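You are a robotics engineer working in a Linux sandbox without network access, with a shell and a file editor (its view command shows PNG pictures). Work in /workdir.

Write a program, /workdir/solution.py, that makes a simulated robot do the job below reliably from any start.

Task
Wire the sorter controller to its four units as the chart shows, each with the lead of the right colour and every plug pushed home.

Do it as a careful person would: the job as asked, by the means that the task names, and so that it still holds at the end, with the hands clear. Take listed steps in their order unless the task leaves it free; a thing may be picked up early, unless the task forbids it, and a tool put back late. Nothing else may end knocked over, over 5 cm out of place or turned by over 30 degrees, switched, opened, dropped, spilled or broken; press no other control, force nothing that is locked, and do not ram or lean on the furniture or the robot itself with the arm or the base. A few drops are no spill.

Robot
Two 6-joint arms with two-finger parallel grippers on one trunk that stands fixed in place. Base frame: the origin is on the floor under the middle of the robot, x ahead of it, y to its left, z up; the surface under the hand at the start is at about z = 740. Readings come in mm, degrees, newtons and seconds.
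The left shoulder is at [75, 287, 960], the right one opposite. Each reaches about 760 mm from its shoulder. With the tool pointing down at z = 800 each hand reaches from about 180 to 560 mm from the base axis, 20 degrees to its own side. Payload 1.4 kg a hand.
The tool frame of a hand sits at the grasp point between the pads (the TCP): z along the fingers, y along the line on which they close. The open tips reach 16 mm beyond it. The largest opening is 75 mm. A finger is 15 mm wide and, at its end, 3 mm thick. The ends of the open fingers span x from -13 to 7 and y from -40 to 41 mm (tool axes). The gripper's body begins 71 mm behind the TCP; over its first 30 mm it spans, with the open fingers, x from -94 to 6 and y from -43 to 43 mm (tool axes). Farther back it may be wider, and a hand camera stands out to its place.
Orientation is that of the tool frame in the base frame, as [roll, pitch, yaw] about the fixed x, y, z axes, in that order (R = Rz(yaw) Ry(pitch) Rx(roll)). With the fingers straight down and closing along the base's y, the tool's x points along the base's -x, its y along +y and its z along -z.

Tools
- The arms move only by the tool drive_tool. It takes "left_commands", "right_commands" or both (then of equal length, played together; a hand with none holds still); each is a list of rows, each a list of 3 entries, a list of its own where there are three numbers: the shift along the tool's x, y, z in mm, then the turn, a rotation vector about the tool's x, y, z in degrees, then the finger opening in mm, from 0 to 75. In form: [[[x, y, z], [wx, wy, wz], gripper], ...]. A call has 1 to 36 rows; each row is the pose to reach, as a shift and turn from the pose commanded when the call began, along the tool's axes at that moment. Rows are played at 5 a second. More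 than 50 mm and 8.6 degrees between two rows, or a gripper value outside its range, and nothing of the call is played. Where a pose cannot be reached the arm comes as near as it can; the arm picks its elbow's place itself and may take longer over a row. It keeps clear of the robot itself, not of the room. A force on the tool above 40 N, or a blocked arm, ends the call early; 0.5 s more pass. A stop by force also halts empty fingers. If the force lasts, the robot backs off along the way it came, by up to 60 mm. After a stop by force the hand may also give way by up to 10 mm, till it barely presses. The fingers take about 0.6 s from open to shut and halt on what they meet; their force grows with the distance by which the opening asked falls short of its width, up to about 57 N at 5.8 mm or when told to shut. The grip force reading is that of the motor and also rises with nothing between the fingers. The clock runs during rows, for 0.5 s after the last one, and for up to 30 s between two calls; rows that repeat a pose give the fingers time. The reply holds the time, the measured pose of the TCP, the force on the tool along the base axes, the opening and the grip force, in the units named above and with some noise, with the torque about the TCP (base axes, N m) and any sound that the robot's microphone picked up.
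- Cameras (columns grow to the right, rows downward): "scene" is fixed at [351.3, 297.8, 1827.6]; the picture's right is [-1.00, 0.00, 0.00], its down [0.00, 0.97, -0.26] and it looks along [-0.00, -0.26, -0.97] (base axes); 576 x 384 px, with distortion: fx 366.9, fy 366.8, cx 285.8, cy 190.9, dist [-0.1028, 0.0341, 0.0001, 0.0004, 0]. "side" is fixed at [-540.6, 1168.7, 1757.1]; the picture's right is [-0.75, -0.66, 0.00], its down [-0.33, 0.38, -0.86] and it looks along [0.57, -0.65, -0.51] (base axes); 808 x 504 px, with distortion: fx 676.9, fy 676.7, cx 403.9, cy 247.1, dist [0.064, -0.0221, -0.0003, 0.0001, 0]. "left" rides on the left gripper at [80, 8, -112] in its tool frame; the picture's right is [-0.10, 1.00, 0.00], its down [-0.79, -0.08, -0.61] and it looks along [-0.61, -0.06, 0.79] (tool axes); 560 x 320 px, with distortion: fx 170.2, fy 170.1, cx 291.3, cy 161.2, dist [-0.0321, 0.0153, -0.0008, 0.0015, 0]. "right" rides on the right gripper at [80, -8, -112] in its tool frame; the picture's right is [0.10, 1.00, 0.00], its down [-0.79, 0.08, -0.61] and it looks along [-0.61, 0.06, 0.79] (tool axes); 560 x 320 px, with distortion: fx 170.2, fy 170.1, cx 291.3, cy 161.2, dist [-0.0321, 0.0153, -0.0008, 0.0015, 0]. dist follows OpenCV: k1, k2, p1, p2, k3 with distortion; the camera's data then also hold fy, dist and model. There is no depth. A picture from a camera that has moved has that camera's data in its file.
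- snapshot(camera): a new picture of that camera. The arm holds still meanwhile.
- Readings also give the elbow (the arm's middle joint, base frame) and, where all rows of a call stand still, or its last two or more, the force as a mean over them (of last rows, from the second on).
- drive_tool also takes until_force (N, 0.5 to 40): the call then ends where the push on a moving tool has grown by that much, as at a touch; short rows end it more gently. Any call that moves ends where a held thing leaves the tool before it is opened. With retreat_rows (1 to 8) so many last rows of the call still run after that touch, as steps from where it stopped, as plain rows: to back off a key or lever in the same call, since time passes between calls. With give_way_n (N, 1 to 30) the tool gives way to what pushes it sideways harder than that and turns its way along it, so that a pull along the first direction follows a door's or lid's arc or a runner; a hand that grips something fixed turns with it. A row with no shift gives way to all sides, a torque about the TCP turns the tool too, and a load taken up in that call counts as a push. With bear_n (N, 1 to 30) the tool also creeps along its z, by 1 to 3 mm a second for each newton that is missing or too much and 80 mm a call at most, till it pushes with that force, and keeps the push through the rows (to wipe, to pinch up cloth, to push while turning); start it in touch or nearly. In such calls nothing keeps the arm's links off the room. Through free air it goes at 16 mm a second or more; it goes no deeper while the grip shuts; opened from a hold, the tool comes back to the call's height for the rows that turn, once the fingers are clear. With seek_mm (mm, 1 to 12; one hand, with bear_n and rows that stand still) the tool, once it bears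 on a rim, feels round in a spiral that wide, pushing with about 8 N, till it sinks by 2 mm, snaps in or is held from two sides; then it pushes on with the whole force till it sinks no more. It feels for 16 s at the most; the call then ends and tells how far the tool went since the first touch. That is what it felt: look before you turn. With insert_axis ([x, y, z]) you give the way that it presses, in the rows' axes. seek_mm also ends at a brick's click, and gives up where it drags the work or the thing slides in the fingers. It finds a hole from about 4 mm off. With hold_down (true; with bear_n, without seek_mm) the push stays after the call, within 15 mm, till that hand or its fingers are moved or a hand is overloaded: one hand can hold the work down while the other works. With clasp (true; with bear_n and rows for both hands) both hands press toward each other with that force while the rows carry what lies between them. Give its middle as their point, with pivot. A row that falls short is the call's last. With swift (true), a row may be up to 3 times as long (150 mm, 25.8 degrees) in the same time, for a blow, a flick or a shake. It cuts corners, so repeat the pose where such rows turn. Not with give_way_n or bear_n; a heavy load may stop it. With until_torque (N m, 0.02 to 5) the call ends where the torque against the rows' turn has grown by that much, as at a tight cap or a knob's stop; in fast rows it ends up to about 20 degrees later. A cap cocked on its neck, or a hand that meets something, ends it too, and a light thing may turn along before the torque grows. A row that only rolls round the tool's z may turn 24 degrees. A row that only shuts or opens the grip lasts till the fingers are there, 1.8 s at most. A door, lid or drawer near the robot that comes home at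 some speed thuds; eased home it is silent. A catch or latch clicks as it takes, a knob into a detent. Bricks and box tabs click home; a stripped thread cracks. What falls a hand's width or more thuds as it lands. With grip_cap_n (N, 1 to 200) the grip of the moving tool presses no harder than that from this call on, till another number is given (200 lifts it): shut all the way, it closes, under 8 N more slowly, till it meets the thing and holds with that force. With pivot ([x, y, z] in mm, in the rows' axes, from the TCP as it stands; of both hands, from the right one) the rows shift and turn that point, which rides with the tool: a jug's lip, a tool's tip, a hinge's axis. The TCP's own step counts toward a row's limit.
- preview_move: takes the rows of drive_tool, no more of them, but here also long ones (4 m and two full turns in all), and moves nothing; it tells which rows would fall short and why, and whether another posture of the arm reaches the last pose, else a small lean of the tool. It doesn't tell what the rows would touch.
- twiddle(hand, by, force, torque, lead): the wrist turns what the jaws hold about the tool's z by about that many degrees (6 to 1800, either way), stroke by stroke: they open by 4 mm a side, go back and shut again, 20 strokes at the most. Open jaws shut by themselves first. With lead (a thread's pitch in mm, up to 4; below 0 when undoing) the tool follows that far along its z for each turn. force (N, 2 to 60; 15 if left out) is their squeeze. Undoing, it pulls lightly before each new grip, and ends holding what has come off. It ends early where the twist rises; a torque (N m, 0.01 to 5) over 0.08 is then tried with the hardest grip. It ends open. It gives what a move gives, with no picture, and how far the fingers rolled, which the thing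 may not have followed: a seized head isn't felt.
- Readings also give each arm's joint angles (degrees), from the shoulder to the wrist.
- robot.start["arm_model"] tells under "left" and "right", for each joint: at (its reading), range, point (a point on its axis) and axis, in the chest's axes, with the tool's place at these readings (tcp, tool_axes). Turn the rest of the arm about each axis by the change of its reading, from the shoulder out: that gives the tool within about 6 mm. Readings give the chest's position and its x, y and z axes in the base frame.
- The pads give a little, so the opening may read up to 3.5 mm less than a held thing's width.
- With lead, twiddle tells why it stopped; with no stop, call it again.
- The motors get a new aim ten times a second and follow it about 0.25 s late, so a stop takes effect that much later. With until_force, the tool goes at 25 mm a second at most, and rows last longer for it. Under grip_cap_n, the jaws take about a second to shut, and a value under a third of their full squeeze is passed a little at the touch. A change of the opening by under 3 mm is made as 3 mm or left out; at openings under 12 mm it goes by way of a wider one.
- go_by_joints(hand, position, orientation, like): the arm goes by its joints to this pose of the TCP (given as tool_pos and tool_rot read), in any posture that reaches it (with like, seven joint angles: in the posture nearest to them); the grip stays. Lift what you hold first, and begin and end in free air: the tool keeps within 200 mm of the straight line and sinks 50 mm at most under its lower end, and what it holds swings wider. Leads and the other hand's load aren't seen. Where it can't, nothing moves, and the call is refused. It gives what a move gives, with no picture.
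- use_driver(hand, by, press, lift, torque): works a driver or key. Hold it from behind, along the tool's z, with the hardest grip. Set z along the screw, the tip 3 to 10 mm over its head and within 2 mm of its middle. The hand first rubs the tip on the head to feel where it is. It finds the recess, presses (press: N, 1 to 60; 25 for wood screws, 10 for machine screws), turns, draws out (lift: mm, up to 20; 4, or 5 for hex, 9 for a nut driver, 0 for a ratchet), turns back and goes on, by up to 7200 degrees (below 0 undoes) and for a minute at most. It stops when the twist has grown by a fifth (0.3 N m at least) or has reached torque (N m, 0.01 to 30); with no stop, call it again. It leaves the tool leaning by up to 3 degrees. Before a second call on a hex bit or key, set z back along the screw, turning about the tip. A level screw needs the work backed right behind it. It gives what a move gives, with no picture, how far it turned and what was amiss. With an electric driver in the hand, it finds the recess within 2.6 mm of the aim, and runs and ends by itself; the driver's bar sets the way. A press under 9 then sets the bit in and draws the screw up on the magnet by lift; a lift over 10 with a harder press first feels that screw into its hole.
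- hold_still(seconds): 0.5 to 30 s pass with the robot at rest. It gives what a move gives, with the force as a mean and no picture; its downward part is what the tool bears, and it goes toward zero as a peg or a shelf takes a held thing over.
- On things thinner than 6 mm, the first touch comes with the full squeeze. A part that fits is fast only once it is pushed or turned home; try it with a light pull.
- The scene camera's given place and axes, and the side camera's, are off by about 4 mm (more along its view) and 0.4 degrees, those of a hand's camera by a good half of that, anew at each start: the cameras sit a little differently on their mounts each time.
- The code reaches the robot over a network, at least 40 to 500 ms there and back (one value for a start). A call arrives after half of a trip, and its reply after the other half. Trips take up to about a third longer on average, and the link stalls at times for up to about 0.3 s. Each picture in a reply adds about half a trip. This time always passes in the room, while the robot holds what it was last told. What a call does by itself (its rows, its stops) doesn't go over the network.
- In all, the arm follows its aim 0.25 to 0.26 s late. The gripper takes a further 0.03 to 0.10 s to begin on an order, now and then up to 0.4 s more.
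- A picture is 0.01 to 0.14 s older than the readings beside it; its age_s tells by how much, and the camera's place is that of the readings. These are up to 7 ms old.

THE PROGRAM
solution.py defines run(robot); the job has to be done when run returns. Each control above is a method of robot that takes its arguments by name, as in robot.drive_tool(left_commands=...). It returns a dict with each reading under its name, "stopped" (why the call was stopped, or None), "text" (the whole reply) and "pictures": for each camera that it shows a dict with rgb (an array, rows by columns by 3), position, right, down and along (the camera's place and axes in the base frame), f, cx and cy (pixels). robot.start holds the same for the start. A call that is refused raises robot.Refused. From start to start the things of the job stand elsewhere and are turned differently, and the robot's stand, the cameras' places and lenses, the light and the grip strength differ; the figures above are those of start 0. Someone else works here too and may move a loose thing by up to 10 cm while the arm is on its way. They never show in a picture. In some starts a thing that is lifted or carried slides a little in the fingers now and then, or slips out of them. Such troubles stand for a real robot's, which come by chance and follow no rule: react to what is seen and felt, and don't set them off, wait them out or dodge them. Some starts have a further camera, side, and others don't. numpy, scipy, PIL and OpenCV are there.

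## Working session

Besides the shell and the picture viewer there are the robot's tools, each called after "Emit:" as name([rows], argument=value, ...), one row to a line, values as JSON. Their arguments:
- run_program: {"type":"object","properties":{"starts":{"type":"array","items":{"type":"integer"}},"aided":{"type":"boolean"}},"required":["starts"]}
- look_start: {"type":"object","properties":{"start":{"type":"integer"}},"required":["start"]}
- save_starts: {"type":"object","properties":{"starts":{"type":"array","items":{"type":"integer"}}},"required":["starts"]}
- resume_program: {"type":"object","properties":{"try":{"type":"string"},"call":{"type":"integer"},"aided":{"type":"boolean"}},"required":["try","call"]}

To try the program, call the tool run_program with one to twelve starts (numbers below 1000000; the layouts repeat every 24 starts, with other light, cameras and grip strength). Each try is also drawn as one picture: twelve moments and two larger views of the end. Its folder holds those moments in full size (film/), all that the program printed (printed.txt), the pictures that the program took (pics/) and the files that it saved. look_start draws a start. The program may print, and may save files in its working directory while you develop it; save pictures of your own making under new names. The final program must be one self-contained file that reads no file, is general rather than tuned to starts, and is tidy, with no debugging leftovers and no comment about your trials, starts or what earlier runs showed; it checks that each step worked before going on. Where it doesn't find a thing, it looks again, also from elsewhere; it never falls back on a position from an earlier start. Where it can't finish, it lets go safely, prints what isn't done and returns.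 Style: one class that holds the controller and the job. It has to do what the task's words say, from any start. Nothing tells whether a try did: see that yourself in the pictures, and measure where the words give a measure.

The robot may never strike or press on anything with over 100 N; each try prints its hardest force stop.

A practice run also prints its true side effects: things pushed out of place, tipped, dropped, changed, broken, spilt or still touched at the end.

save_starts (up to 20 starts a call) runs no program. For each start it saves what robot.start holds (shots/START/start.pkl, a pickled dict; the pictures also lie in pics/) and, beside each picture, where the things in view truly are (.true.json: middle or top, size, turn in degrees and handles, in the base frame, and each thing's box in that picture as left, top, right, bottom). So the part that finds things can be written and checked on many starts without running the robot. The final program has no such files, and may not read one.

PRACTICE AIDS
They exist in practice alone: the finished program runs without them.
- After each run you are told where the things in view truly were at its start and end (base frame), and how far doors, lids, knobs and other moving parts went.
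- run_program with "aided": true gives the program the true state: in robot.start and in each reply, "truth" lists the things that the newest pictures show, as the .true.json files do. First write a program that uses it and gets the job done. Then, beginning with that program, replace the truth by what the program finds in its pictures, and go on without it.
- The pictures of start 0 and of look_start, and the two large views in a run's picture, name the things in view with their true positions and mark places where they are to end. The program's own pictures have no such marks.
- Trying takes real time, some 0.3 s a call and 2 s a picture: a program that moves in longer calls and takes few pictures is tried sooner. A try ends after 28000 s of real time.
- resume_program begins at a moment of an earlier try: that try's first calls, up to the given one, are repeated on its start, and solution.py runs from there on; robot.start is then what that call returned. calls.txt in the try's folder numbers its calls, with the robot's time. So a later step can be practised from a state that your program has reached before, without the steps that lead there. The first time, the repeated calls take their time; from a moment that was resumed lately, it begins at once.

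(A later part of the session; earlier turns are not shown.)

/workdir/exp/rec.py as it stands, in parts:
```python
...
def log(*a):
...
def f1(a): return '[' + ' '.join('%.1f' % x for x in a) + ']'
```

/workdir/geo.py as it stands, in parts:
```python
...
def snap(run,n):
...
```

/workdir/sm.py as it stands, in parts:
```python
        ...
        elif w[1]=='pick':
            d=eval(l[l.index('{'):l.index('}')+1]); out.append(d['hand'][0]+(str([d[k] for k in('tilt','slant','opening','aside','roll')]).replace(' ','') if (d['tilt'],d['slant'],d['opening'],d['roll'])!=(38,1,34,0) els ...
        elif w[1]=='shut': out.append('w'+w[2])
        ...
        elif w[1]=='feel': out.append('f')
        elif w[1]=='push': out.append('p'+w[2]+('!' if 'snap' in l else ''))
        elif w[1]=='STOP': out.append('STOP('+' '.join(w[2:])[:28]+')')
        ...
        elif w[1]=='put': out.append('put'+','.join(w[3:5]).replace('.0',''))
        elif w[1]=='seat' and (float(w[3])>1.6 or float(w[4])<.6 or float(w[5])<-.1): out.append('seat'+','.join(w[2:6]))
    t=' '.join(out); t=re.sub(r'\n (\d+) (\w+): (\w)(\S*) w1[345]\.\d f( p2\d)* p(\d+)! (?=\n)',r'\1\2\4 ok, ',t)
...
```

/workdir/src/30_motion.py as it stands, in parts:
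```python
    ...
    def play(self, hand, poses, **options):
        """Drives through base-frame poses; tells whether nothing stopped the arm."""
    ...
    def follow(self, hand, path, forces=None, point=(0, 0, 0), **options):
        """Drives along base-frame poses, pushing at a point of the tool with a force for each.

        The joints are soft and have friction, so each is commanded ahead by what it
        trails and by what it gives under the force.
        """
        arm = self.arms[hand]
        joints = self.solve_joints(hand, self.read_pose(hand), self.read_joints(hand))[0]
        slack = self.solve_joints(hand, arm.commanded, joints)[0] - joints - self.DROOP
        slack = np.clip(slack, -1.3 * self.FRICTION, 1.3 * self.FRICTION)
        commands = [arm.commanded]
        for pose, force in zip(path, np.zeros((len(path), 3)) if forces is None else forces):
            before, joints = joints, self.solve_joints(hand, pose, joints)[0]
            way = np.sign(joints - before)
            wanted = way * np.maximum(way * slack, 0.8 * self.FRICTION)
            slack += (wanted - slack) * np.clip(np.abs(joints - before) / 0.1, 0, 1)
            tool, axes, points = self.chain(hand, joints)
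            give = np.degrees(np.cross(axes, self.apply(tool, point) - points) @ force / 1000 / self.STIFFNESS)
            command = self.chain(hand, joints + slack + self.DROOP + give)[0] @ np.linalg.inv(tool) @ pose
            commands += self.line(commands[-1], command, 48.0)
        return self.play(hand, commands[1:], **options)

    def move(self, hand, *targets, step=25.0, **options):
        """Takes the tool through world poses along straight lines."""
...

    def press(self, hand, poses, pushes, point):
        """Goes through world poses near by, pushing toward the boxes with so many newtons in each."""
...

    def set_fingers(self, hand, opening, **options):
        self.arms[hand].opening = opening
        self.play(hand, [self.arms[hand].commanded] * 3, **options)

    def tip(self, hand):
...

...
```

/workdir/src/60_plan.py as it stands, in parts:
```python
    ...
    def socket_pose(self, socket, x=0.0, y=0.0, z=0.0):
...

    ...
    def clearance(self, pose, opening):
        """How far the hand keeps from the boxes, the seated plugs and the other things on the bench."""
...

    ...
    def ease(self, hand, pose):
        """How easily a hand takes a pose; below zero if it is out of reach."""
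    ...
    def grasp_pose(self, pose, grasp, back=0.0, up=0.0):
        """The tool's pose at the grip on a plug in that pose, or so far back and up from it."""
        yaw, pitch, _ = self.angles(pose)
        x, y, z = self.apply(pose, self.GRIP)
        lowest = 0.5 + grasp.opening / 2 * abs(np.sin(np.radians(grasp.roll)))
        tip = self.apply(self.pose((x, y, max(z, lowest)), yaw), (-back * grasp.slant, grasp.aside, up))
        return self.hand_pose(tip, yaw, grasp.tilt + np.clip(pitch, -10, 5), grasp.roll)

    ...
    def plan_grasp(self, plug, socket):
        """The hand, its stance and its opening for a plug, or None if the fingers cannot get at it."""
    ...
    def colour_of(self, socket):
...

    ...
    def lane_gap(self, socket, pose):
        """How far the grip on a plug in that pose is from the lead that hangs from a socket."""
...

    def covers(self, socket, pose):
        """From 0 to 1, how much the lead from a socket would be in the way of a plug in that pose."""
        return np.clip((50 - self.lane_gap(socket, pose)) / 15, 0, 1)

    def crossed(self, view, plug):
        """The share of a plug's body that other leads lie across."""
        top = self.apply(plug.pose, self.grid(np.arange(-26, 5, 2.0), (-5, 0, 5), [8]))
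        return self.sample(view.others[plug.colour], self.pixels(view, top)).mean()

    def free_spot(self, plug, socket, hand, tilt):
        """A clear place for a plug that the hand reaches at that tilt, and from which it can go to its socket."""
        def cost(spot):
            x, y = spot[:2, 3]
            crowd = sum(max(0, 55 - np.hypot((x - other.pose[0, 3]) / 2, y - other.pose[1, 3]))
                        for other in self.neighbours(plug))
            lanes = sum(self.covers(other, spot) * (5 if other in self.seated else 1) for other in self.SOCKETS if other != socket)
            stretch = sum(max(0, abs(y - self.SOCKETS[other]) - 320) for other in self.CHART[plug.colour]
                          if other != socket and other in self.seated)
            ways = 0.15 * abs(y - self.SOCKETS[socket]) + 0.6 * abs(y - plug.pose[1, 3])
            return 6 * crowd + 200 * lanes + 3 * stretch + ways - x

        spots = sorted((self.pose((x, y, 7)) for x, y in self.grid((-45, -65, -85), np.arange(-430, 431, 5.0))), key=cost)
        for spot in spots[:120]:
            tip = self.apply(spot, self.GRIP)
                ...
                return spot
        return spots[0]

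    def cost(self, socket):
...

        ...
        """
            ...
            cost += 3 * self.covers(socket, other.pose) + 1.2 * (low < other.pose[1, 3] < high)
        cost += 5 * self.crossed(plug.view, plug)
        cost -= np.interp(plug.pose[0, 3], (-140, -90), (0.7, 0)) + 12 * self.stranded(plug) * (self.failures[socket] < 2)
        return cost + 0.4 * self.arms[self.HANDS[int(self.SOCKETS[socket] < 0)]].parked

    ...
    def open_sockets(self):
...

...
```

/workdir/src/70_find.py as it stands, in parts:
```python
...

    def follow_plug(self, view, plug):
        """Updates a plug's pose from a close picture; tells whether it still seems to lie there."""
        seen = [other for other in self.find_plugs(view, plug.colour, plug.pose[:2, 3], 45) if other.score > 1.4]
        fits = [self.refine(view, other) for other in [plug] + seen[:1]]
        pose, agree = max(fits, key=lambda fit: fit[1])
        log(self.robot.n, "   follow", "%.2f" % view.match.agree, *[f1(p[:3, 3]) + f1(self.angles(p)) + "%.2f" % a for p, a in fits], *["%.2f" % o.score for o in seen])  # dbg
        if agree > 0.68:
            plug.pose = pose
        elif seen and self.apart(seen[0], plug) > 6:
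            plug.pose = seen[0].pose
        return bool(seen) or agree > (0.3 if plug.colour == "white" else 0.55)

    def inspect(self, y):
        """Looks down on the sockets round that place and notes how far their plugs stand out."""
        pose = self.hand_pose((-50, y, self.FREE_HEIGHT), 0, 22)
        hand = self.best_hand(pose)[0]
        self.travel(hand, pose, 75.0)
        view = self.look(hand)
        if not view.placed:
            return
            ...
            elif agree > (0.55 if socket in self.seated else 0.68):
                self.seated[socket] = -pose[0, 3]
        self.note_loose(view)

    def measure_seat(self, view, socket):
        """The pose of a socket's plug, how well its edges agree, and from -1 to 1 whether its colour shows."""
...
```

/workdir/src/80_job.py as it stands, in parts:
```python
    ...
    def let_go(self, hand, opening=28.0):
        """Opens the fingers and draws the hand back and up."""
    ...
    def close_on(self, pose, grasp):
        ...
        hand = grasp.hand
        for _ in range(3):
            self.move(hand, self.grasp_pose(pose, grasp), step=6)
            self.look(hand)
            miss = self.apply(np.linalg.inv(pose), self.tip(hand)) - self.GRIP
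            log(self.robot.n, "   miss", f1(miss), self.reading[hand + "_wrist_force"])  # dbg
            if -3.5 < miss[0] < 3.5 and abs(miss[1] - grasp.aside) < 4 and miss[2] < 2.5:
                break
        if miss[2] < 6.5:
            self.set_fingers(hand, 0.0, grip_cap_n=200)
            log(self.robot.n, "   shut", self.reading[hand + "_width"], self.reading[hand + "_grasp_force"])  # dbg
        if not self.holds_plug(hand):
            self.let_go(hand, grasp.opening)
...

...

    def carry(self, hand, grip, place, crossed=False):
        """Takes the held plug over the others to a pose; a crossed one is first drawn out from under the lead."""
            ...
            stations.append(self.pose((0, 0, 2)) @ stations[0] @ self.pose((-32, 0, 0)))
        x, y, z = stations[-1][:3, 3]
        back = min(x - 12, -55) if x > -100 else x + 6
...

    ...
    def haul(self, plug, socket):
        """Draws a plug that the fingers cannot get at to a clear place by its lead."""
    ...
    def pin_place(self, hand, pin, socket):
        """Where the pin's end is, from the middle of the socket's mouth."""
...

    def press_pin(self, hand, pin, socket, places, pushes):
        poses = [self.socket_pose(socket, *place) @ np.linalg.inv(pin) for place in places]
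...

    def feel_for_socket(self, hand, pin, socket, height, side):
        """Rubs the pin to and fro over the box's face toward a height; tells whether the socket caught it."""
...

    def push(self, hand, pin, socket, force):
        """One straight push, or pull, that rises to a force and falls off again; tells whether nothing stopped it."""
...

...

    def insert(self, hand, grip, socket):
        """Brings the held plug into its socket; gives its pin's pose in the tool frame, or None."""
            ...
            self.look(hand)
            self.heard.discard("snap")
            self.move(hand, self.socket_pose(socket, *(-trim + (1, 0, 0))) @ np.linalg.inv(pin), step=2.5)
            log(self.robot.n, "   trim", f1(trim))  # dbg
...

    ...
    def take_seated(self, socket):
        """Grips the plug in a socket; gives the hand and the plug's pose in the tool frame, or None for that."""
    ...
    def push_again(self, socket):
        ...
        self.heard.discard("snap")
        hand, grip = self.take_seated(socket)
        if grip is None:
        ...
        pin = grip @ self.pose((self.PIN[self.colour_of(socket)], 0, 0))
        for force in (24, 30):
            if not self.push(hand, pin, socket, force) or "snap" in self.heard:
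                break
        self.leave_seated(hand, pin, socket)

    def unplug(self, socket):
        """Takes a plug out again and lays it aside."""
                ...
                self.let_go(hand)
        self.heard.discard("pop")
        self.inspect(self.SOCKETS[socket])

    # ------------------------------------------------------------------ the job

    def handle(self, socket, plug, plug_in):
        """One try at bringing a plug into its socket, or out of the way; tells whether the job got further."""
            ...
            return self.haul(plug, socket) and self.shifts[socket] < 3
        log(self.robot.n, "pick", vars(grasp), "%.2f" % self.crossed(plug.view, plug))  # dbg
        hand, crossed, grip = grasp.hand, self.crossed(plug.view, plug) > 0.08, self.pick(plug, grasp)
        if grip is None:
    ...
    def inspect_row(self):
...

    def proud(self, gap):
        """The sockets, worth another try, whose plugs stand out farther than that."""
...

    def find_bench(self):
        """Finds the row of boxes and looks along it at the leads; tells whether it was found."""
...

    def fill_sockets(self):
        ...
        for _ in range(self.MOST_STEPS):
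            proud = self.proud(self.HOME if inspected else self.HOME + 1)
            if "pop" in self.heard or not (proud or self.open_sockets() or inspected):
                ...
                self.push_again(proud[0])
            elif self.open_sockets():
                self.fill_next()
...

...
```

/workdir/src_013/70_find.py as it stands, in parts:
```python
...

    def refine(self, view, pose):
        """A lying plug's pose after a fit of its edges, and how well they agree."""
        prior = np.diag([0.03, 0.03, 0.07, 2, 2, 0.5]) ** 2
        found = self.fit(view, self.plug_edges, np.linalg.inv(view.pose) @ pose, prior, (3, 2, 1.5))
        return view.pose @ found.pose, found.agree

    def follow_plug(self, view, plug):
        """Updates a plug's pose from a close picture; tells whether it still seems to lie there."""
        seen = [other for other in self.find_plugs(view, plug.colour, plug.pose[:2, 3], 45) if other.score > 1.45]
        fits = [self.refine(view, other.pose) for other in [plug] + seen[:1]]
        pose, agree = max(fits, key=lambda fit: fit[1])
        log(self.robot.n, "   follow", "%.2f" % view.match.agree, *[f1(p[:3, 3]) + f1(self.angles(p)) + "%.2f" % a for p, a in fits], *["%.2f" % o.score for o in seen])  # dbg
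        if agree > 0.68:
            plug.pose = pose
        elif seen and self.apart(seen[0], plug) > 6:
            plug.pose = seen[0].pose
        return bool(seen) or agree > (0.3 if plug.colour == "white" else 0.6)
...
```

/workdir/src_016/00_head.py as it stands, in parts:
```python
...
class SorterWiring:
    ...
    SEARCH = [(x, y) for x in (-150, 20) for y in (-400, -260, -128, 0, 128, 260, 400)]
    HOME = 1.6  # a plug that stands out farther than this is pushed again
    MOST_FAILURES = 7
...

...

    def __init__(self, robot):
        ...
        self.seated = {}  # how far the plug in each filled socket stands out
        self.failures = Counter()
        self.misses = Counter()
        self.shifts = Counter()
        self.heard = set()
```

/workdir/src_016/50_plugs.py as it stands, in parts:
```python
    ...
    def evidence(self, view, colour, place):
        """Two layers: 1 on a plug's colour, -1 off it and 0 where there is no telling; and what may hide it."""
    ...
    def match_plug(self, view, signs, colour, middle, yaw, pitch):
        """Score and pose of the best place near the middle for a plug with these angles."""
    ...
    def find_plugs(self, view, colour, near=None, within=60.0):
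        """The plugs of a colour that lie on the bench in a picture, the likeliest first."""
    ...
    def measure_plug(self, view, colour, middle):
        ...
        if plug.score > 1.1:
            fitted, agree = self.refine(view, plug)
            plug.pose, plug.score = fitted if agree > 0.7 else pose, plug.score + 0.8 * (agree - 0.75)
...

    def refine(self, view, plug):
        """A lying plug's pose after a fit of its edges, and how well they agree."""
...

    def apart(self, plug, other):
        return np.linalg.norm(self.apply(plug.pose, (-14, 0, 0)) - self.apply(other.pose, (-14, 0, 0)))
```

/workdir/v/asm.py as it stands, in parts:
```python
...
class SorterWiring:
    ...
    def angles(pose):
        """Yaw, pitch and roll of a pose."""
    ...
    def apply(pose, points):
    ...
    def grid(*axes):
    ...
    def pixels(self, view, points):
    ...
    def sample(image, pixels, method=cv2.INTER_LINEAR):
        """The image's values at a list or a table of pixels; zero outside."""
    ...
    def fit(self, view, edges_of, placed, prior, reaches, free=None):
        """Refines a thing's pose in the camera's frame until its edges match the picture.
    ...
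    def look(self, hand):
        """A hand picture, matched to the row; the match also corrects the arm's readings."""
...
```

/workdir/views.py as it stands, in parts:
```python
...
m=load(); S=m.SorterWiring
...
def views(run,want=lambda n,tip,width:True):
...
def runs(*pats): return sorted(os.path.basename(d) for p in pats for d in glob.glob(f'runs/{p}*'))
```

```bash
cd /workdir && cp -r src src_017 && python3 - <<'EOF'
def sub(f,a,b):
    s=open(f).read(); assert s.count(a)==1,(f,a,s.count(a)); open(f,'w').write(s.replace(a,b))
def between(f,a,b,new):
    s=open(f).read(); i=s.index(a); j=s.index(b,i) if b else len(s); open(f,'w').write(s[:i]+new+s[j:])
H='src/00_head.py'; M='src/30_motion.py'; P='src/60_plan.py'; F='src/70_find.py'; Jb='src/80_job.py'; G='src/50_plugs.py'
sub(H,'HOME = 1.6  #','HOME = 1.2  #')
sub(H,'''    DROOP =''','''    MOST_GIVE = 43.0  # if the hand is bent farther from its command, the arm counts as blocked
    DROOP =''')
sub(H,'''        self.failures = Counter()
        self.misses = Counter()
        self.shifts = Counter()
''','''        self.latched = set()  # the sockets that were heard to snap
        self.waits_for = {}  # for whose sake a socket was emptied again
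        self.failures, self.misses, self.shifts = Counter(), Counter(), Counter()
        self.rescues, self.pushes = Counter(), Counter()
''')
sub(M,'''            command = self.chain''','''            give /= max(1.0, np.linalg.norm(give @ axes) / self.MOST_GIVE)
            command = self.chain''')
sub(M,'''        self.play(hand, [self.arms[hand].commanded] * 3, **options)
''','''        if not self.play(hand, [self.arms[hand].commanded] * 3, **options):
            self.play(hand, [self.arms[hand].commanded] * 3, **options)
''')
# lanes, crossing
sub(P,'np.clip((50 - self.lane_gap(socket, pose)) / 15, 0, 1)','np.clip((44 - self.lane_gap(socket, pose)) / 24, 0, 1)')
between(P,'    def crossed(','    def free_spot','''    def crossed(self, view, plug):
        """The share of a plug's length that other leads lie across."""
        top = self.grid(np.arange(-26, 19, 2.0), (-5, 0, 5), [8])
        top[top[:, 0] > 4, 2] = 4
        return self.sample(view.others[plug.colour], self.pixels(view, self.apply(plug.pose, top))).mean()

''')
sub(P,'''        cost += 5 * self.crossed(plug.view, plug)
''','''        cost += 10 * self.crossed(plug.view, plug) + 30 * (self.waits_for.get(socket) in self.open_sockets())
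''')
sub(P,'np.clip(pitch, -10, 5)','np.clip(pitch, -14, 5)')
# attitudes
between(G,'    def refine(','    def apart','''    def refine(self, view, pose):
        """A lying plug's pose after a fit of its edges, and how well they agree."""
        prior = np.diag([0.03, 0.03, 0.07, 2, 2, 0.5]) ** 2
        found = self.fit(view, self.plug_edges, np.linalg.inv(view.pose) @ pose, prior, (3, 2, 1.5))
        return view.pose @ found.pose, found.agree

    def attitudes(self, plug):
        """The poses with the nose or the tail in the air that would look like the plug in its picture."""
        middle, yaw = self.apply(plug.pose, (-14, 0, 0)), self.angles(plug.pose)[0]
        signs, poses = self.evidence(plug.view, plug.colour, middle), []
        for pitch in (-30, -20, -10, 10, 20):
            matches = [self.match_plug(plug.view, signs, plug.colour, middle, yaw + turn, pitch) for turn in range(-42, 43, 6)]
            poses += [self.refine(plug.view, pose)[0] for _, pose in sorted(matches, key=lambda match: -match[0])[:3]]
        return poses

''')
sub(G,'self.refine(view, plug)','self.refine(view, pose)')
between(F,'    def follow_plug','    def inspect(','''    def follow_plug(self, view, plug):
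        """Updates a plug's pose from a close picture; tells whether it still seems to lie there."""
        seen = [other for other in self.find_plugs(view, plug.colour, plug.pose[:2, 3], 45) if other.score > 1.4]
        fits = [self.refine(view, other.pose) for other in [plug] + seen[:1]]
        pose, agree = max(fits, key=lambda fit: fit[1])
        if agree < 0.72:
            tilted = max((self.refine(view, pose) for pose in self.attitudes(plug)),
                         key=lambda fit: fit[1] + self.refine(plug.view, fit[0])[1])
            fits.append(tilted)  # dbg
            if tilted[1] > max(0.7, agree + 0.12):
                pose, agree = tilted
        log(self.robot.n, "   follow", "%.2f" % view.match.agree, *[f1(p[:3, 3]) + f1(self.angles(p)) + "%.2f" % a for p, a in fits], *["%.2f" % o.score for o in seen])  # dbg
        if agree > 0.68:
            plug.pose = pose
        elif seen and self.apart(seen[0], plug) > 6:
            plug.pose = seen[0].pose
        return bool(seen) or agree > (0.3 if plug.colour == "white" else 0.5)

''')
sub(F,'''                self.seated[socket] = -pose[0, 3]
''','''                self.seated[socket] = -pose[0, 3]
            if self.seated.get(socket, np.inf) > 3.5:
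                self.latched.discard(socket)
''')
between(Jb,'        for _ in range(3):\n            self.move(hand, self.grasp_pose(pose, grasp), step=6)','        if miss[2] < 6.5','''        for _ in range(3):
            self.move(hand, self.grasp_pose(pose, grasp), step=4.5)
            self.look(hand)
            miss = self.apply(np.linalg.inv(pose), self.tip(hand)) - self.GRIP
            touches = self.reading[hand + "_wrist_force"][2] > 6
            log(self.robot.n, "   miss", f1(miss), self.reading[hand + "_wrist_force"])  # dbg
            if abs(miss[0]) < 3.5 and abs(miss[1] - grasp.aside) < 4 and (miss[2] < 2.5 or touches):
                break
        if touches:
            self.move(hand, self.tool(hand))
''')
between(Jb,'    def carry(','        x, y, z = stations[-1]','''    def draw_out(self, hand, grip):
        """The pose, nose down and as far back as can be, in which a held plug is out from under a lead."""
        pose = self.tool(hand) @ grip
        nose, (yaw, pitch, _) = self.apply(pose, (13, 0, 2)), self.angles(pose)
        for back in (45, 35, 25, 15, 0):
            pose = self.pose(nose, yaw) @ self.pose((-back, 0, 0), 0, min(pitch, -16)) @ self.pose((-13, 0, 0))
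            tool = pose @ np.linalg.inv(grip)
            if self.ease(hand, tool) > -5 and self.clearance(tool, 15) > 4:
                return [pose]
        return []

    def carry(self, hand, grip, place, crossed=False):
        """Takes the held plug over the others to a pose; a crossed one is first drawn out from under the lead."""
        stations = [self.tool(hand) @ grip] + (self.draw_out(hand, grip) if crossed else [])
''')
between(Jb,'    def press_pin(','    def feel_for_socket','''    def press_pin(self, hand, pin, socket, places, pushes, pitches=0.0):
        poses = [self.socket_pose(socket, *place) @ self.pose(pitch=pitch) @ np.linalg.inv(pin)
                 for place, pitch in zip(places, np.broadcast_to(pitches, len(places)))]
        return self.press(hand, poses, pushes, pin[:3, 3])

''')
between(Jb,'    def push(','    def insert(','''    def push(self, hand, pin, socket, force, rock=0.0):
        """One straight push, or pull, that rises to a force and falls off again; tells whether nothing stopped it.

        At the full force the plug may be rocked up and down by some degrees, which frees it if it binds.
        """
        rocking = rock * np.sin(np.arange(1, 16) * np.pi / 8) if rock else np.zeros(0)
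        shares = np.r_[0.15, 0.45, 0.75, 1, np.ones(len(rocking)), 1, 0.65, 0.3, 0.1]
        places = self.pin_place(hand, pin, socket) + np.outer(np.minimum(1.4 * np.arange(len(shares)), 4), (np.sign(force), 0, 0))
        went_on = self.press_pin(hand, pin, socket, places, shares * force, np.pad(rocking, 4))
        log(self.robot.n, "   push", force, rock, f1(self.pin_place(hand, pin, socket)), self.heard)  # dbg
        return went_on

    def push_home(self, hand, pin, socket, entered=False):
        """Pushes a plug in, harder and then rocking it, until it snaps; tells whether it has entered its socket."""
        start = self.pin_place(hand, pin, socket)[0]
        self.heard.discard("snap")
        for force, rock in ((22, 0), (27, 0), (27, 6), (27, -10)):
            if not self.push(hand, pin, socket, force, rock):
                self.push(hand, pin, socket, 16)
            if "snap" in self.heard:
                self.latched.add(socket)
            entered = entered or socket in self.latched or self.pin_place(hand, pin, socket)[0] > start + 1.8
            if socket in self.latched or not entered:
                break
        return entered

    def leave_seated(self, hand, pin, socket):
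        """Takes the push off a plug, lets go and looks how it sits."""
        self.press(hand, [self.tool(hand)] * 2, (0, 0), pin[:3, 3])
        self.let_go(hand)
        self.seated[socket] = 0.0 if socket in self.latched else self.seated.get(socket, 3.0)
        self.inspect(self.SOCKETS[socket] + (40 if hand == "left" else -40))

''')
sub(Jb,'''            self.heard.discard("snap")
            self.move(hand, self.socket_pose(socket, *(-trim''','''            self.move(hand, self.socket_pose(socket, *(-trim''')
sub(Jb,'''        self.heard.discard("snap")
        hand, grip = self.take_seated(socket)''','''        hand, grip = self.take_seated(socket)''')
sub(Jb,'''        for force in (24, 30):
            if not self.push(hand, pin, socket, force) or "snap" in self.heard:
                break
''','''        self.push_home(hand, pin, socket, entered=True)
''')
sub(Jb,'''        self.heard.discard("pop")
        self.inspect(self.SOCKETS[socket])
''','''        self.heard.discard("pop")
        self.latched.discard(socket)
        self.inspect(self.SOCKETS[socket])
''')
between(Jb,'    def handle(','        log(self.robot.n, "pick"','''    def rescue(self, socket, plug):
        """Gets at a plug that cannot be taken, by its lead or by unplugging the one above; tells whether that helped."""
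        self.misses[socket] = 0
        self.rescues[socket] += 1
        above = min(self.seated, key=lambda other: self.lane_gap(other, plug.pose), default=None)
        if self.rescues[socket] % 2 == 0 and above and self.lane_gap(above, plug.pose) < 45:
            self.waits_for[above] = socket
            self.unplug(above)
            return above not in self.seated and self.rescues[socket] < 5
        return self.haul(plug, socket) and self.rescues[socket] < 3

    def handle(self, socket, plug, plug_in):
        """One try at bringing a plug into its socket, or out of the way; tells whether the job got further."""
        log(self.robot.n, "== connect" if plug_in else "== shift", socket, self.reading["t"])  # dbg
        grasp = self.plan_grasp(plug, socket)
        if grasp is None or self.misses[socket] >= 3:
            return self.rescue(socket, plug)
''')
sub(Jb,'plug) > 0.08, self.pick','plug) > 0.05, self.pick')
between(Jb,'    def proud(','    def find_bench','''    def proud(self):
        """The sockets, worth another push, whose plugs stand out or were not heard to snap."""
        return [socket for socket, gap in self.seated.items()
                if self.pushes[socket] < (5 if gap > self.HOME else 0 if socket in self.latched else 2)]

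''')
between(Jb,'            proud = self.proud(self.HOME if','            elif self.open_sockets','''            proud = self.proud()
            if "pop" in self.heard or not (proud or self.open_sockets() or inspected):
                self.inspect_row()
                inspected = True
                continue
            if proud:
                self.pushes[proud[0]] += 1
                stuck = self.pushes[proud[0]] == 3 and proud[0] not in self.latched
                (self.unplug if stuck else self.push_again)(proud[0])
''')
sub('sm.py',"out.append('p'+w[2]+('!' if 'snap' in l else ''))","out.append('p'+w[2]+('r' if w[3] not in('0','0.0') and w[3][0]!='[' else '')+('!' if 'snap' in l else ''))")
sub('sm.py',"w1[345]\\.\\d f( p2\\d)* p(\\d+)! (?=\\n)","w1[345]\\.\\d( f)+( p2\\d)* p(\\d+)! (?=\\n)")
sub('sm.py',"float(w[3])>1.6 or float(w[4])<.6","float(w[3])>1.2 or float(w[4])<.5")
sub('sm.py',"if float(w[-1])>.08","if float(w[-1])>.05")
EOF
python3 t_plan.py | cut -c1-150; cat > t_fol.py <<'EOF'
"""follow_plug on the recorded picks against the truth"""
from views import *
import sys,time,re
from t_push import raw
m.verbose=False
for run in runs(*sys.argv[1:]):
    L=open(f'runs/{run}/log.txt').read().splitlines(); picks=[]
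    for i,l in enumerate(L):
        w=l.split()
        if len(w)>1 and w[1]=='pick':
            fs=[int(x.split()[0]) for x in L[i+1:i+4] if 'follow' in x]; picks.append((int(w[0]),L[i-1].split()[-2],fs))
    need={n for p in picks for n in [p[0]]+p[2]}; V={v.n:(J,v) for J,v in views(run,lambda n,t,w:n in need)}
    for n,s,fs in picks:
        if n not in V or not fs: continue
        J,v=V[n]; c=J.colour_of(s); tip=S.apply(V[fs[0]][1].tool,S.FINGERTIP)
        found=J.find_plugs(v,c,tip[:2]+(35,0),90)
        if not found: print(run[4:],n,s,'not found'); continue
        p=found[0]; out=[]; bad=False
        for k in [n]+fs:
            ok=True if k==n else J.follow_plug(V[k][1],p)
            T=min((P for cc,P in V[k][1].truth if cc==c),key=lambda P:np.linalg.norm(P[:3,3]-p.pose[:3,3]))
            d=S.angles(p.pose)-S.angles(T); e=S.apply(np.linalg.inv(T),S.apply(p.pose,S.GRIP))-S.GRIP
            out.append('%s y%.0f p%.0f e%s'%('' if ok else 'LOST',d[0],d[1],e.round().astype(int)))
        if not ok or abs(d[0])>8 or abs(d[1])>6 or np.abs(e).max()>5: print(run[4:],n,s,'true',S.angles(T)[:2].round(),*out,sep=' | ')
    print(run,len(picks),'picks',flush=True)
EOF
time python3 t_fol.py 017_
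```

```text
0 HAULC(-45,-125) Br Dr Ar[38,1,30,-12] Cr COUr BELr GATl SENl 1s
1 Bl HAULCOU(-45,-345) Al Cl Dl GATl SENl COUr BELr 1s
2 *BELr[38,0,34,0](-45,-415) Br Cr Dr Ar COUr BELr GATl SENl 1s
3 *Al[3,0,34,0](-65,-120) Bl Cl Dl Al COUr[31,0,34,0] BELr[38,0,34,0] GATl SENl[38,0,34,0] 2s
4 *BELr[12,0,34,0](-45,-425) Br[38,1,30,0] Cr Dr[38,1,30,0] Ar GATl[31,0,34,0] SENl COUr BELr 2s
5 HAULC(-45,-130) Cr Bl Dl Al GATl BELr COUr SENl 1s
6 Bl Cl Dl Al GATl SENl COUr BELr 1s
7 Bl Dl Al Cr COUr BELr[31,0,34,0] GATl SENl 1s
8 *GATl(-45,355) Al Cl Bl[38,0,34,0] Dl GATl SENl COUr BELr 1s
9 *Bl[12,0,34,0](-85,40) *Cl[12,0,34,0](-65,-120) Bl Dl Al Cr COUr[38,0,34,0] BELr GATl SENl 2s
10 Dr Al Bl[38,1,30,0] Cr BELr COUr GATl SENl 1s
11 *SENl(-45,405) Bl[38,1,30,0] Cl[31,0,34,0] *Dl(-45,120) Al Dl GATl[38,0,34,0] SENl COUr BELr 1s
12 Al Cr Dr Bl GATl SENl COUr BELr 1s
13 *GATl[38,1,34,-12](-45,345) Bl Cr[38,0,34,0] Dl Al GATl SENl COUr BELr 1s
14 *GATl[38,1,34,12](-45,355) Bl Al Cr Dl GATl SENl COUr[38,1,30,0] BELr 1s
15 *Bl[3,0,34,0](-45,140) *BELr[38,1,30,12](-45,-370) Cr Dr Al Bl COUr[38,0,34,0] BELr GATl SENl[38,0,34,0] 2s
16 Dr Bl Al Cl GATl SENl BELr COUr 1s
17 *Dl[12,0,34,0](-45,-70) Al Bl Dl Cl SENl GATl BELr COUr 1s
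18 *BELr(-45,-415) *Ar(-45,140) Cr Br Dr Al GATl SENl COUr BELr 1s
19 *BELr[38,0,34,0](-45,-405) Br Dr Al Cr COUr BELr GATl[38,1,30,0] SENl 1s
20 Al Cl Dr[38,1,26,0] Bl GATl SENl COUr BELr 1s
21 Br Cr Dr Ar COUr BELr GATl SENl 1s
22 Bl *GATl[38,1,34,-12](-45,350) *Dl(-45,120) Al Cr Dr COUr BELr GATl SENl 1s
23 Bl Dl[38,1,26,0] Al Cr COUr BELr GATl SENl 1s
start0 | 89 | C | true | [ -1. -12.] |  y-0 p11 e[ 7  1 -2] |  y-1 p11 e[ 4  1 -3] |  y-1 p11 e[ 4  1 -3]
start0 | 195 | SENSOR | true | [11. -0.] |  y-1 p0 e[0 1 0] |  y2 p8 e[-2  1  2] |  y2 p8 e[-2  1  2]
017_start0 9 picks
start1 | 27 | B | true | [-22.   1.] |  y-1 p-1 e[ 4  1 -3] |  y3 p-0 e[11  0 -3] |  y2 p-12 e[2 0 3]
start1 | 184 | COUNTER | true | [ 1. -0.] |  y-1 p0 e[0 0 0] |  y0 p1 e[ 1 -1 -1] |  y0 p3 e[ 8 -2 -1]
017_start1 8 picks
start11 | 93 | D | true | [ 20. -10.] |  y-1 p10 e[ 1  0 -4] |  y0 p9 e[ 2 -1 -4] |  y2 p8 e[ 2  0 -4]
017_start11 11 picks
start14 | 22 | B | true | [ 5. -0.] |  y-1 p0 e[1 0 0] |  y-0 p2 e[ 3  0 -1] |  y0 p3 e[ 5  0 -2]
start14 | 179 | BELT | true | [-49.  -0.] |  y-4 p0 e[-1  1  0] |  y-4 p0 e[-1  1  0] | LOST y-4 p0 e[-1  1  0]
017_start14 10 picks
start15 | 14 | B | true | [-23.   8.] |  y3 p-8 e[ 3  0 -2] |  y1 p-37 e[2 0 8] |  y0 p-37 e[2 0 8]
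start15 | 55 | C | true | [-10.  -0.] |  y2 p-0 e[0 0 0] |  y0 p2 e[ 4  0 -1] |  y-1 p2 e[ 5  2 -1]
start15 | 178 | SENSOR | true | [16. -0.] |  y-1 p0 e[0 0 0] |  y1 p0 e[ 0 -1 -1] |  y-1 p0 e[-14  -1   0]
017_start15 10 picks
start17 | 30 | A | true | [-6. -0.] |  y0 p0 e[1 1 0] |  y-1 p-1 e[2 1 1] |  y-3 p-32 e[-2  0 12]
start17 | 114 | C | true | [19. -0.] |  y-1 p-0 e[ 1 -1  0] |  y1 p-0 e[ 1 -1  0] |  y1 p2 e[ 7 -1 -1]
start17 | 143 | SENSOR | true | [-5. -0.] |  y-0 p0 e[0 0 0] |  y2 p-23 e[-1  1  8] |  y2 p-23 e[-1  1  8]
017_start17 10 picks
start18 | 355 | B | true | [49. -5.] |  y-1 p5 e[ 2 -1 -2] |  y-1 p5 e[ 6 -1 -2] |  y-2 p5 e[ 5  1 -2]
start18 | 396 | BELT | true | [19. -0.] |  y0 p-1 e[-1  0  0] |  y2 p-1 e[0 0 1] |  y1 p-9 e[-6 -2  4]
start18 | 440 | B | true | [45. -7.] |  y3 p7 e[ 3 -2 -3] |  y-2 p4 e[ 6  0 -1] |  y-2 p4 e[ 6  0 -2]
017_start18 13 picks
start3 | 196 | SENSOR | true | [21. -0.] |  y-0 p0 e[1 0 0] |  y-1 p0 e[ 3  0 -1] |  y1 p0 e[5 0 0]
017_start3 9 picks
start5 | 233 | GATES | true | [53. -0.] |  y-1 p0 e[0 0 0] |  y-0 p0 e[4 2 0] |  y-0 p-0 e[6 3 0]
017_start5 8 picks
start7 | 168 | BELT | true | [-37.  -0.] |  y-8 p0 e[0 2 0] |  y-8 p0 e[0 2 0] |  y-8 p0 e[0 2 0]
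017_start7 10 picks
start8 | 53 | A | true | [-1. -0.] |  y0 p0 e[0 0 0] |  y-1 p-0 e[1 0 0] |  y-2 p-11 e[-1  1  5]
start8 | 100 | B | true | [-2. -0.] |  y1 p0 e[ 1 -1  0] |  y-1 p2 e[ 3  0 -1] |  y0 p3 e[ 6 -1 -1]
017_start8 14 picks
start9 | 62 | B | true | [-1. -0.] |  y1 p1 e[2 0 0] |  y1 p0 e[ 6 -1  0] |  y1 p2 e[ 6  0 -1]
start9 | 91 | C | true | [-13.  -2.] |  y1 p2 e[1 0 0] |  y-0 p2 e[ 3  0 -1] |  y-1 p4 e[ 5  1 -2]
017_start9 11 picks
real	1m44.093s
user	3m22.721s
sys	0m1.952s
```

```bash
cd /workdir && wc -l src/* && cat src/00_head* src/10_geo* src/20_arm*
```

```text
   82 src/00_head.py
   58 src/10_geo.py
   87 src/20_arm.py
  119 src/30_motion.py
  266 src/40_view.py
  157 src/50_plugs.py
  200 src/60_plan.py
  133 src/70_find.py
  412 src/80_job.py
 1514 total
"""Wires the sorter controller to its four units as the wiring chart shows.

Units are millimetres and degrees; poses are 4 x 4 matrices. The world is the frame of
the row of boxes: its origin lies on the bench under the middle of the controller's
front, x points into the boxes, y to the left and z up. The arms' readings are several
degrees off, so every hand picture is matched to the row and corrects them.
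"""
from collections import Counter
from types import SimpleNamespace

import cv2
import numpy as np
from scipy.linalg import expm
from scipy.spatial.transform import Rotation


class SorterWiring:
    """The controller of both arms and the wiring job."""

    HANDS = ("left", "right")
    CHART = {"white": ("A", "BELT"), "yellow": ("B", "SENSOR"),
             "blue": ("C", "COUNTER"), "red": ("D", "GATES")}
    BENCH_Z = 740.0

    # Boxes: middle along the row, width, depth, height, colour.
    BOXES = ((290.0, 75.6, 57.6, 73.4, "black"), (185.0, 75.6, 57.6, 73.4, "orange"),
             (0.0, 215.8, 65.5, 77.4, "grey"), (-185.0, 75.6, 57.6, 73.4, "green"),
             (-290.0, 75.6, 57.6, 73.4, "blue"))
    SOCKETS = {"SENSOR": 290.0, "GATES": 185.0, "A": 75.0, "B": 25.0,
               "C": -25.0, "D": -75.0, "BELT": -185.0, "COUNTER": -290.0}
    SOCKET_Z = 37.8
    HUES = {"red": (2, 13), "orange": (24, 11), "yellow": (47, 14),
            "green": (140, 35), "blue": (220, 22)}

    # A plug's frame lies in the middle of its body's front, with x along its pin.
    BODY = np.array([28.0, 16.0, 14.0])
    PIN = {"white": 10.0, "red": 10.0, "yellow": 13.0, "blue": 13.0}
    ROUND = ("white", "red")

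    # Corners of a finger in the tool frame, y counted from its pad.
    FINGER = np.array([(7, 0, 16), (7, 2.5, 16), (-6, 0, 15), (-6, 2.5, 15), (6, 7, -11),
                       (6, 24, -48), (6, 24, -66), (6, 0, -66), (-46, 0, -27),
                       (-46, 8, -27), (-80, 0, -66), (-80, 24, -66)], float)
    FINGERTIP = np.array([7.0, 0.0, 16.0])
    HAND_BLOCKS = (((-94, -43, -101), (6, 43, -71)), ((-60, -45, -200), (35, 45, -101)),
                   ((40, -32, -136), (102, 32, -90)))
    TILT = 38.0
    GRIP = np.array([-23.0, 0.0, -6.5])  # of the fingertips, in a plug's frame
    APPROACH = ((25, 95), (18, 42), (6, 18))  # back and up from there
    # Tilts of the hand and slants of its approach; the later ones reach nearer to the robot.
    STANCES = ((38, 1), (38, 0), (31, 0), (22, 0), (12, 0), (3, 0), (-6, 0))
    STAND_OFF = (-42, 0, -7)  # of a plug before its socket
    CARRY_HEIGHT = 72.0
    FREE_HEIGHT = 112.0
    ROBOT_FRONT = (162.0, 905.0)  # x and top of the robot's own frame, in the base frame
    # The hand stays out of the bench behind the row and beyond its ends, where other things stand.
    KEEP_OUT = (((95, -350, 0), (400, 350, 400)), ((-20, 508, 0), (400, 900, 36)),
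                ((-20, -900, 0), (400, -512, 50)), ((-200, -900, 0), (0, -580, 50)))
    SEARCH = [(x, y) for x in (-150, 20) for y in (-400, -260, -128, 0, 128, 260, 400)]
    HOME = 1.2  # a plug that stands out farther than this is pushed again
    MOST_FAILURES = 7
    MOST_STEPS = 45

    # How far each joint trails its command: with the way it turns, and regardless of it.
    FRICTION = np.array([0.22, 0.65, 0.45, 0.42, 0.38, 0.24])
    STIFFNESS = np.array([80.0, 80, 80, 10, 10, 10])  # N m for each radian
    MOST_GIVE = 43.0  # if the hand is bent farther from its command, the arm counts as blocked
    DROOP = np.array([-0.08, -0.12, -0.05, 0.0, -0.05, -0.06])

    def __init__(self, robot):
        self.robot = robot
        self.reading = robot.start
        self.row = np.eye(4)
        self.arms = {hand: self.new_arm(hand) for hand in self.HANDS}
        self.loose = {colour: [] for colour in self.CHART}
        self.seated = {}  # how far the plug in each filled socket stands out
        self.latched = set()  # the sockets that were heard to snap
        self.waits_for = {}  # for whose sake a socket was emptied again
        self.failures, self.misses, self.shifts = Counter(), Counter(), Counter()
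        self.rescues, self.pushes = Counter(), Counter()
        self.heard = set()

    # ------------------------------------------------------------------ geometry

    @staticmethod
    def pose(position=(0, 0, 0), yaw=0.0, pitch=0.0, roll=0.0):
        """A pose from a position and angles; a positive pitch raises the x axis."""
        matrix = np.eye(4)
        matrix[:3, :3] = Rotation.from_euler("xyz", [roll, -pitch, yaw], degrees=True).as_matrix()
        matrix[:3, 3] = position
        return matrix

    @staticmethod
    def angles(pose):
        """Yaw, pitch and roll of a pose."""
        roll, pitch, yaw = Rotation.from_matrix(pose[:3, :3]).as_euler("xyz", degrees=True)
        return np.array([yaw, -pitch, roll])

    @staticmethod
    def apply(pose, points):
        return np.asarray(points, float) @ pose[:3, :3].T + pose[:3, 3]

    @staticmethod
    def screw(twist):
        """The motion of a twist: three turns in radians, then three shifts."""
        a, b, c, x, y, z = twist
        return expm(np.array([[0, -c, b, x], [c, 0, -a, y], [-b, a, 0, z], [0, 0, 0, 0]], float))

    @staticmethod
    def unit(vectors):
        return vectors / (np.linalg.norm(vectors, axis=-1, keepdims=True) + 1e-9)

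    @staticmethod
    def grid(*axes):
        return np.stack(np.meshgrid(*axes, indexing="ij"), -1).reshape(-1, len(axes))

    def hand_pose(self, tip, yaw=0.0, tilt=None, roll=0.0):
        """The tool pose that has the fingertips at a point, leaning forward by the tilt."""
        level = self.pose(tip, yaw, 0, roll)
        lean = self.pose(pitch=self.TILT if tilt is None else tilt)
        return level @ lean @ np.diag([-1.0, 1, -1, 1]) @ self.pose(-self.FINGERTIP)

    def row_solids(self):
        return [(np.array([0, y - width / 2, 0]), np.array([depth, y + width / 2, height]))
                for y, width, depth, height, _ in self.BOXES]

    def body_solid(self):
        return self.BODY * [-1, -0.5, -0.5], self.BODY * [0, 0.5, 0.5]

    @staticmethod
    def behind(solids, eye, points, inset=2.0):
        """Which points are hidden from the eye by any of the solids."""
        sight = eye - points + 1e-9
        hidden = np.zeros(len(points), bool)
        for low, high in solids:
            one, other = (low + inset - points) / sight, (high - inset - points) / sight
            enter, leave = np.minimum(one, other).max(1), np.maximum(one, other).min(1)
            hidden |= (enter < leave) & (leave > 0) & (enter < 1)
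        return hidden

    # ------------------------------------------------------------------ arm model

    def new_arm(self, hand):
        """An arm's geometry and the estimate of how far its readings are off.

        The error's terms are six joint offsets, the sag of two joints, a shift of
        the arm's foot, and a turn and a shift that hold near the last picture only.
        """
        model = self.robot.start["arm_model"][hand]
        chest = np.array(self.robot.start["chest position"], float)
        joints = [i for i, (low, high) in enumerate(model["range"]) if high > low]
        home = np.eye(4)
        home[:3, :3] = Rotation.from_matrix(np.array(model["tool_axes"]).T).as_matrix()
        home[:3, 3] = chest + model["tcp"]
        spread = np.r_[np.radians([1.0, 2, 2, 3, 3, 3, 1.5, 1]), 10, 10, 3, np.zeros(6)]
        return SimpleNamespace(
            joints=joints, home=home, at=np.array(model["at"])[joints],
            limits=np.array(model["range"])[joints], points=np.array(model["point"])[joints] + chest,
            axes=self.unit(np.array(model["axis"])[joints]), error=np.zeros(17),
            doubt=np.diag(spread ** 2), last_seen=np.zeros(3), parked=False, adrift=False,
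            commanded=self.read_pose(hand), opening=min(75.0, self.reading[hand + "_width"]))

    def read_pose(self, hand):
        """The tool's pose in the base frame as the motors read it."""
        roll, pitch, yaw = self.reading[hand + "_tool_rot"]
        return self.pose(self.reading[hand + "_tool_pos"], yaw, -pitch, roll)

    def read_joints(self, hand):
        return np.array(self.reading[hand + "_joint angles"], float)[self.arms[hand].joints]

    def chain(self, hand, joints):
        """Tool pose, joint axes and points on them, in the base frame."""
        arm = self.arms[hand]
        turns = Rotation.from_rotvec(arm.axes * (joints - arm.at)[:, None], degrees=True).as_matrix()
        moved, axes, points = np.eye(4), [], []
        for axis, point, turn in zip(arm.axes, arm.points, turns):
            axes.append(moved[:3, :3] @ axis)
            points.append(self.apply(moved, point))
            step = np.eye(4)
            step[:3, :3], step[:3, 3] = turn, point - turn @ point
            moved = moved @ step
        return moved @ arm.home, np.array(axes), np.array(points)

    def solve_joints(self, hand, target, joints=(0.0, 30, 110, 0, 90, 0)):
        """Joint angles for a base-frame tool pose, and by how much they miss it."""
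        limits = self.arms[hand].limits
        joints = np.array(joints)
        for _ in range(25):
            tool, axes, points = self.chain(hand, joints)
            turn = Rotation.from_matrix(target[:3, :3] @ tool[:3, :3].T).as_rotvec()
            miss = np.r_[200 * turn, target[:3, 3] - tool[:3, 3]]
            if np.linalg.norm(miss) < 0.02:
                break
            slope = np.c_[200 * axes, np.cross(axes, tool[:3, 3] - points)].T
            step = np.degrees(np.linalg.solve(slope.T @ slope + 50 * np.eye(6), slope.T @ miss))
            step /= max(1.0, np.abs(step).max() / 25)
            joints = np.clip(joints + step, limits[:, 0], limits[:, 1])
        return joints, np.linalg.norm(miss)

    def error_terms(self, hand, joints):
        """The world twist that each term of the arm's error causes."""
        tool, axes, points = self.chain(hand, joints)
        to_world = np.linalg.inv(self.row)
        axes, points = axes @ to_world[:3, :3].T, self.apply(to_world, points)
        tcp = self.apply(to_world, tool[:3, 3])
        offsets = np.c_[axes, np.cross(points, axes)]
        load = np.sum(np.cross(points[4] - points, [0, 0, -1]) * axes, 1) / 400
        shifts = np.c_[np.zeros((3, 3)), np.eye(3)]
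        turns = np.c_[np.eye(3), np.cross(tcp, np.eye(3))]
        return np.vstack([offsets, (offsets * load[:, None])[1:3], shifts, turns, shifts]).T

    def correction(self, hand, joints):
        """What turns a base-frame pose as read into the true pose in the world."""
        twist = self.error_terms(hand, joints) @ self.arms[hand].error
        return self.screw(twist) @ np.linalg.inv(self.row)

    def tool(self, hand):
        """The true pose of the tool."""
        return self.correction(hand, self.read_joints(hand)) @ self.read_pose(hand)

    def as_read(self, hand, target):
        """The pose that the motors read when the tool truly has the target pose."""
        aim = self.row @ target
        for _ in range(2):
            aim = np.linalg.inv(self.correction(hand, self.solve_joints(hand, aim)[0])) @ target
        return aim
```

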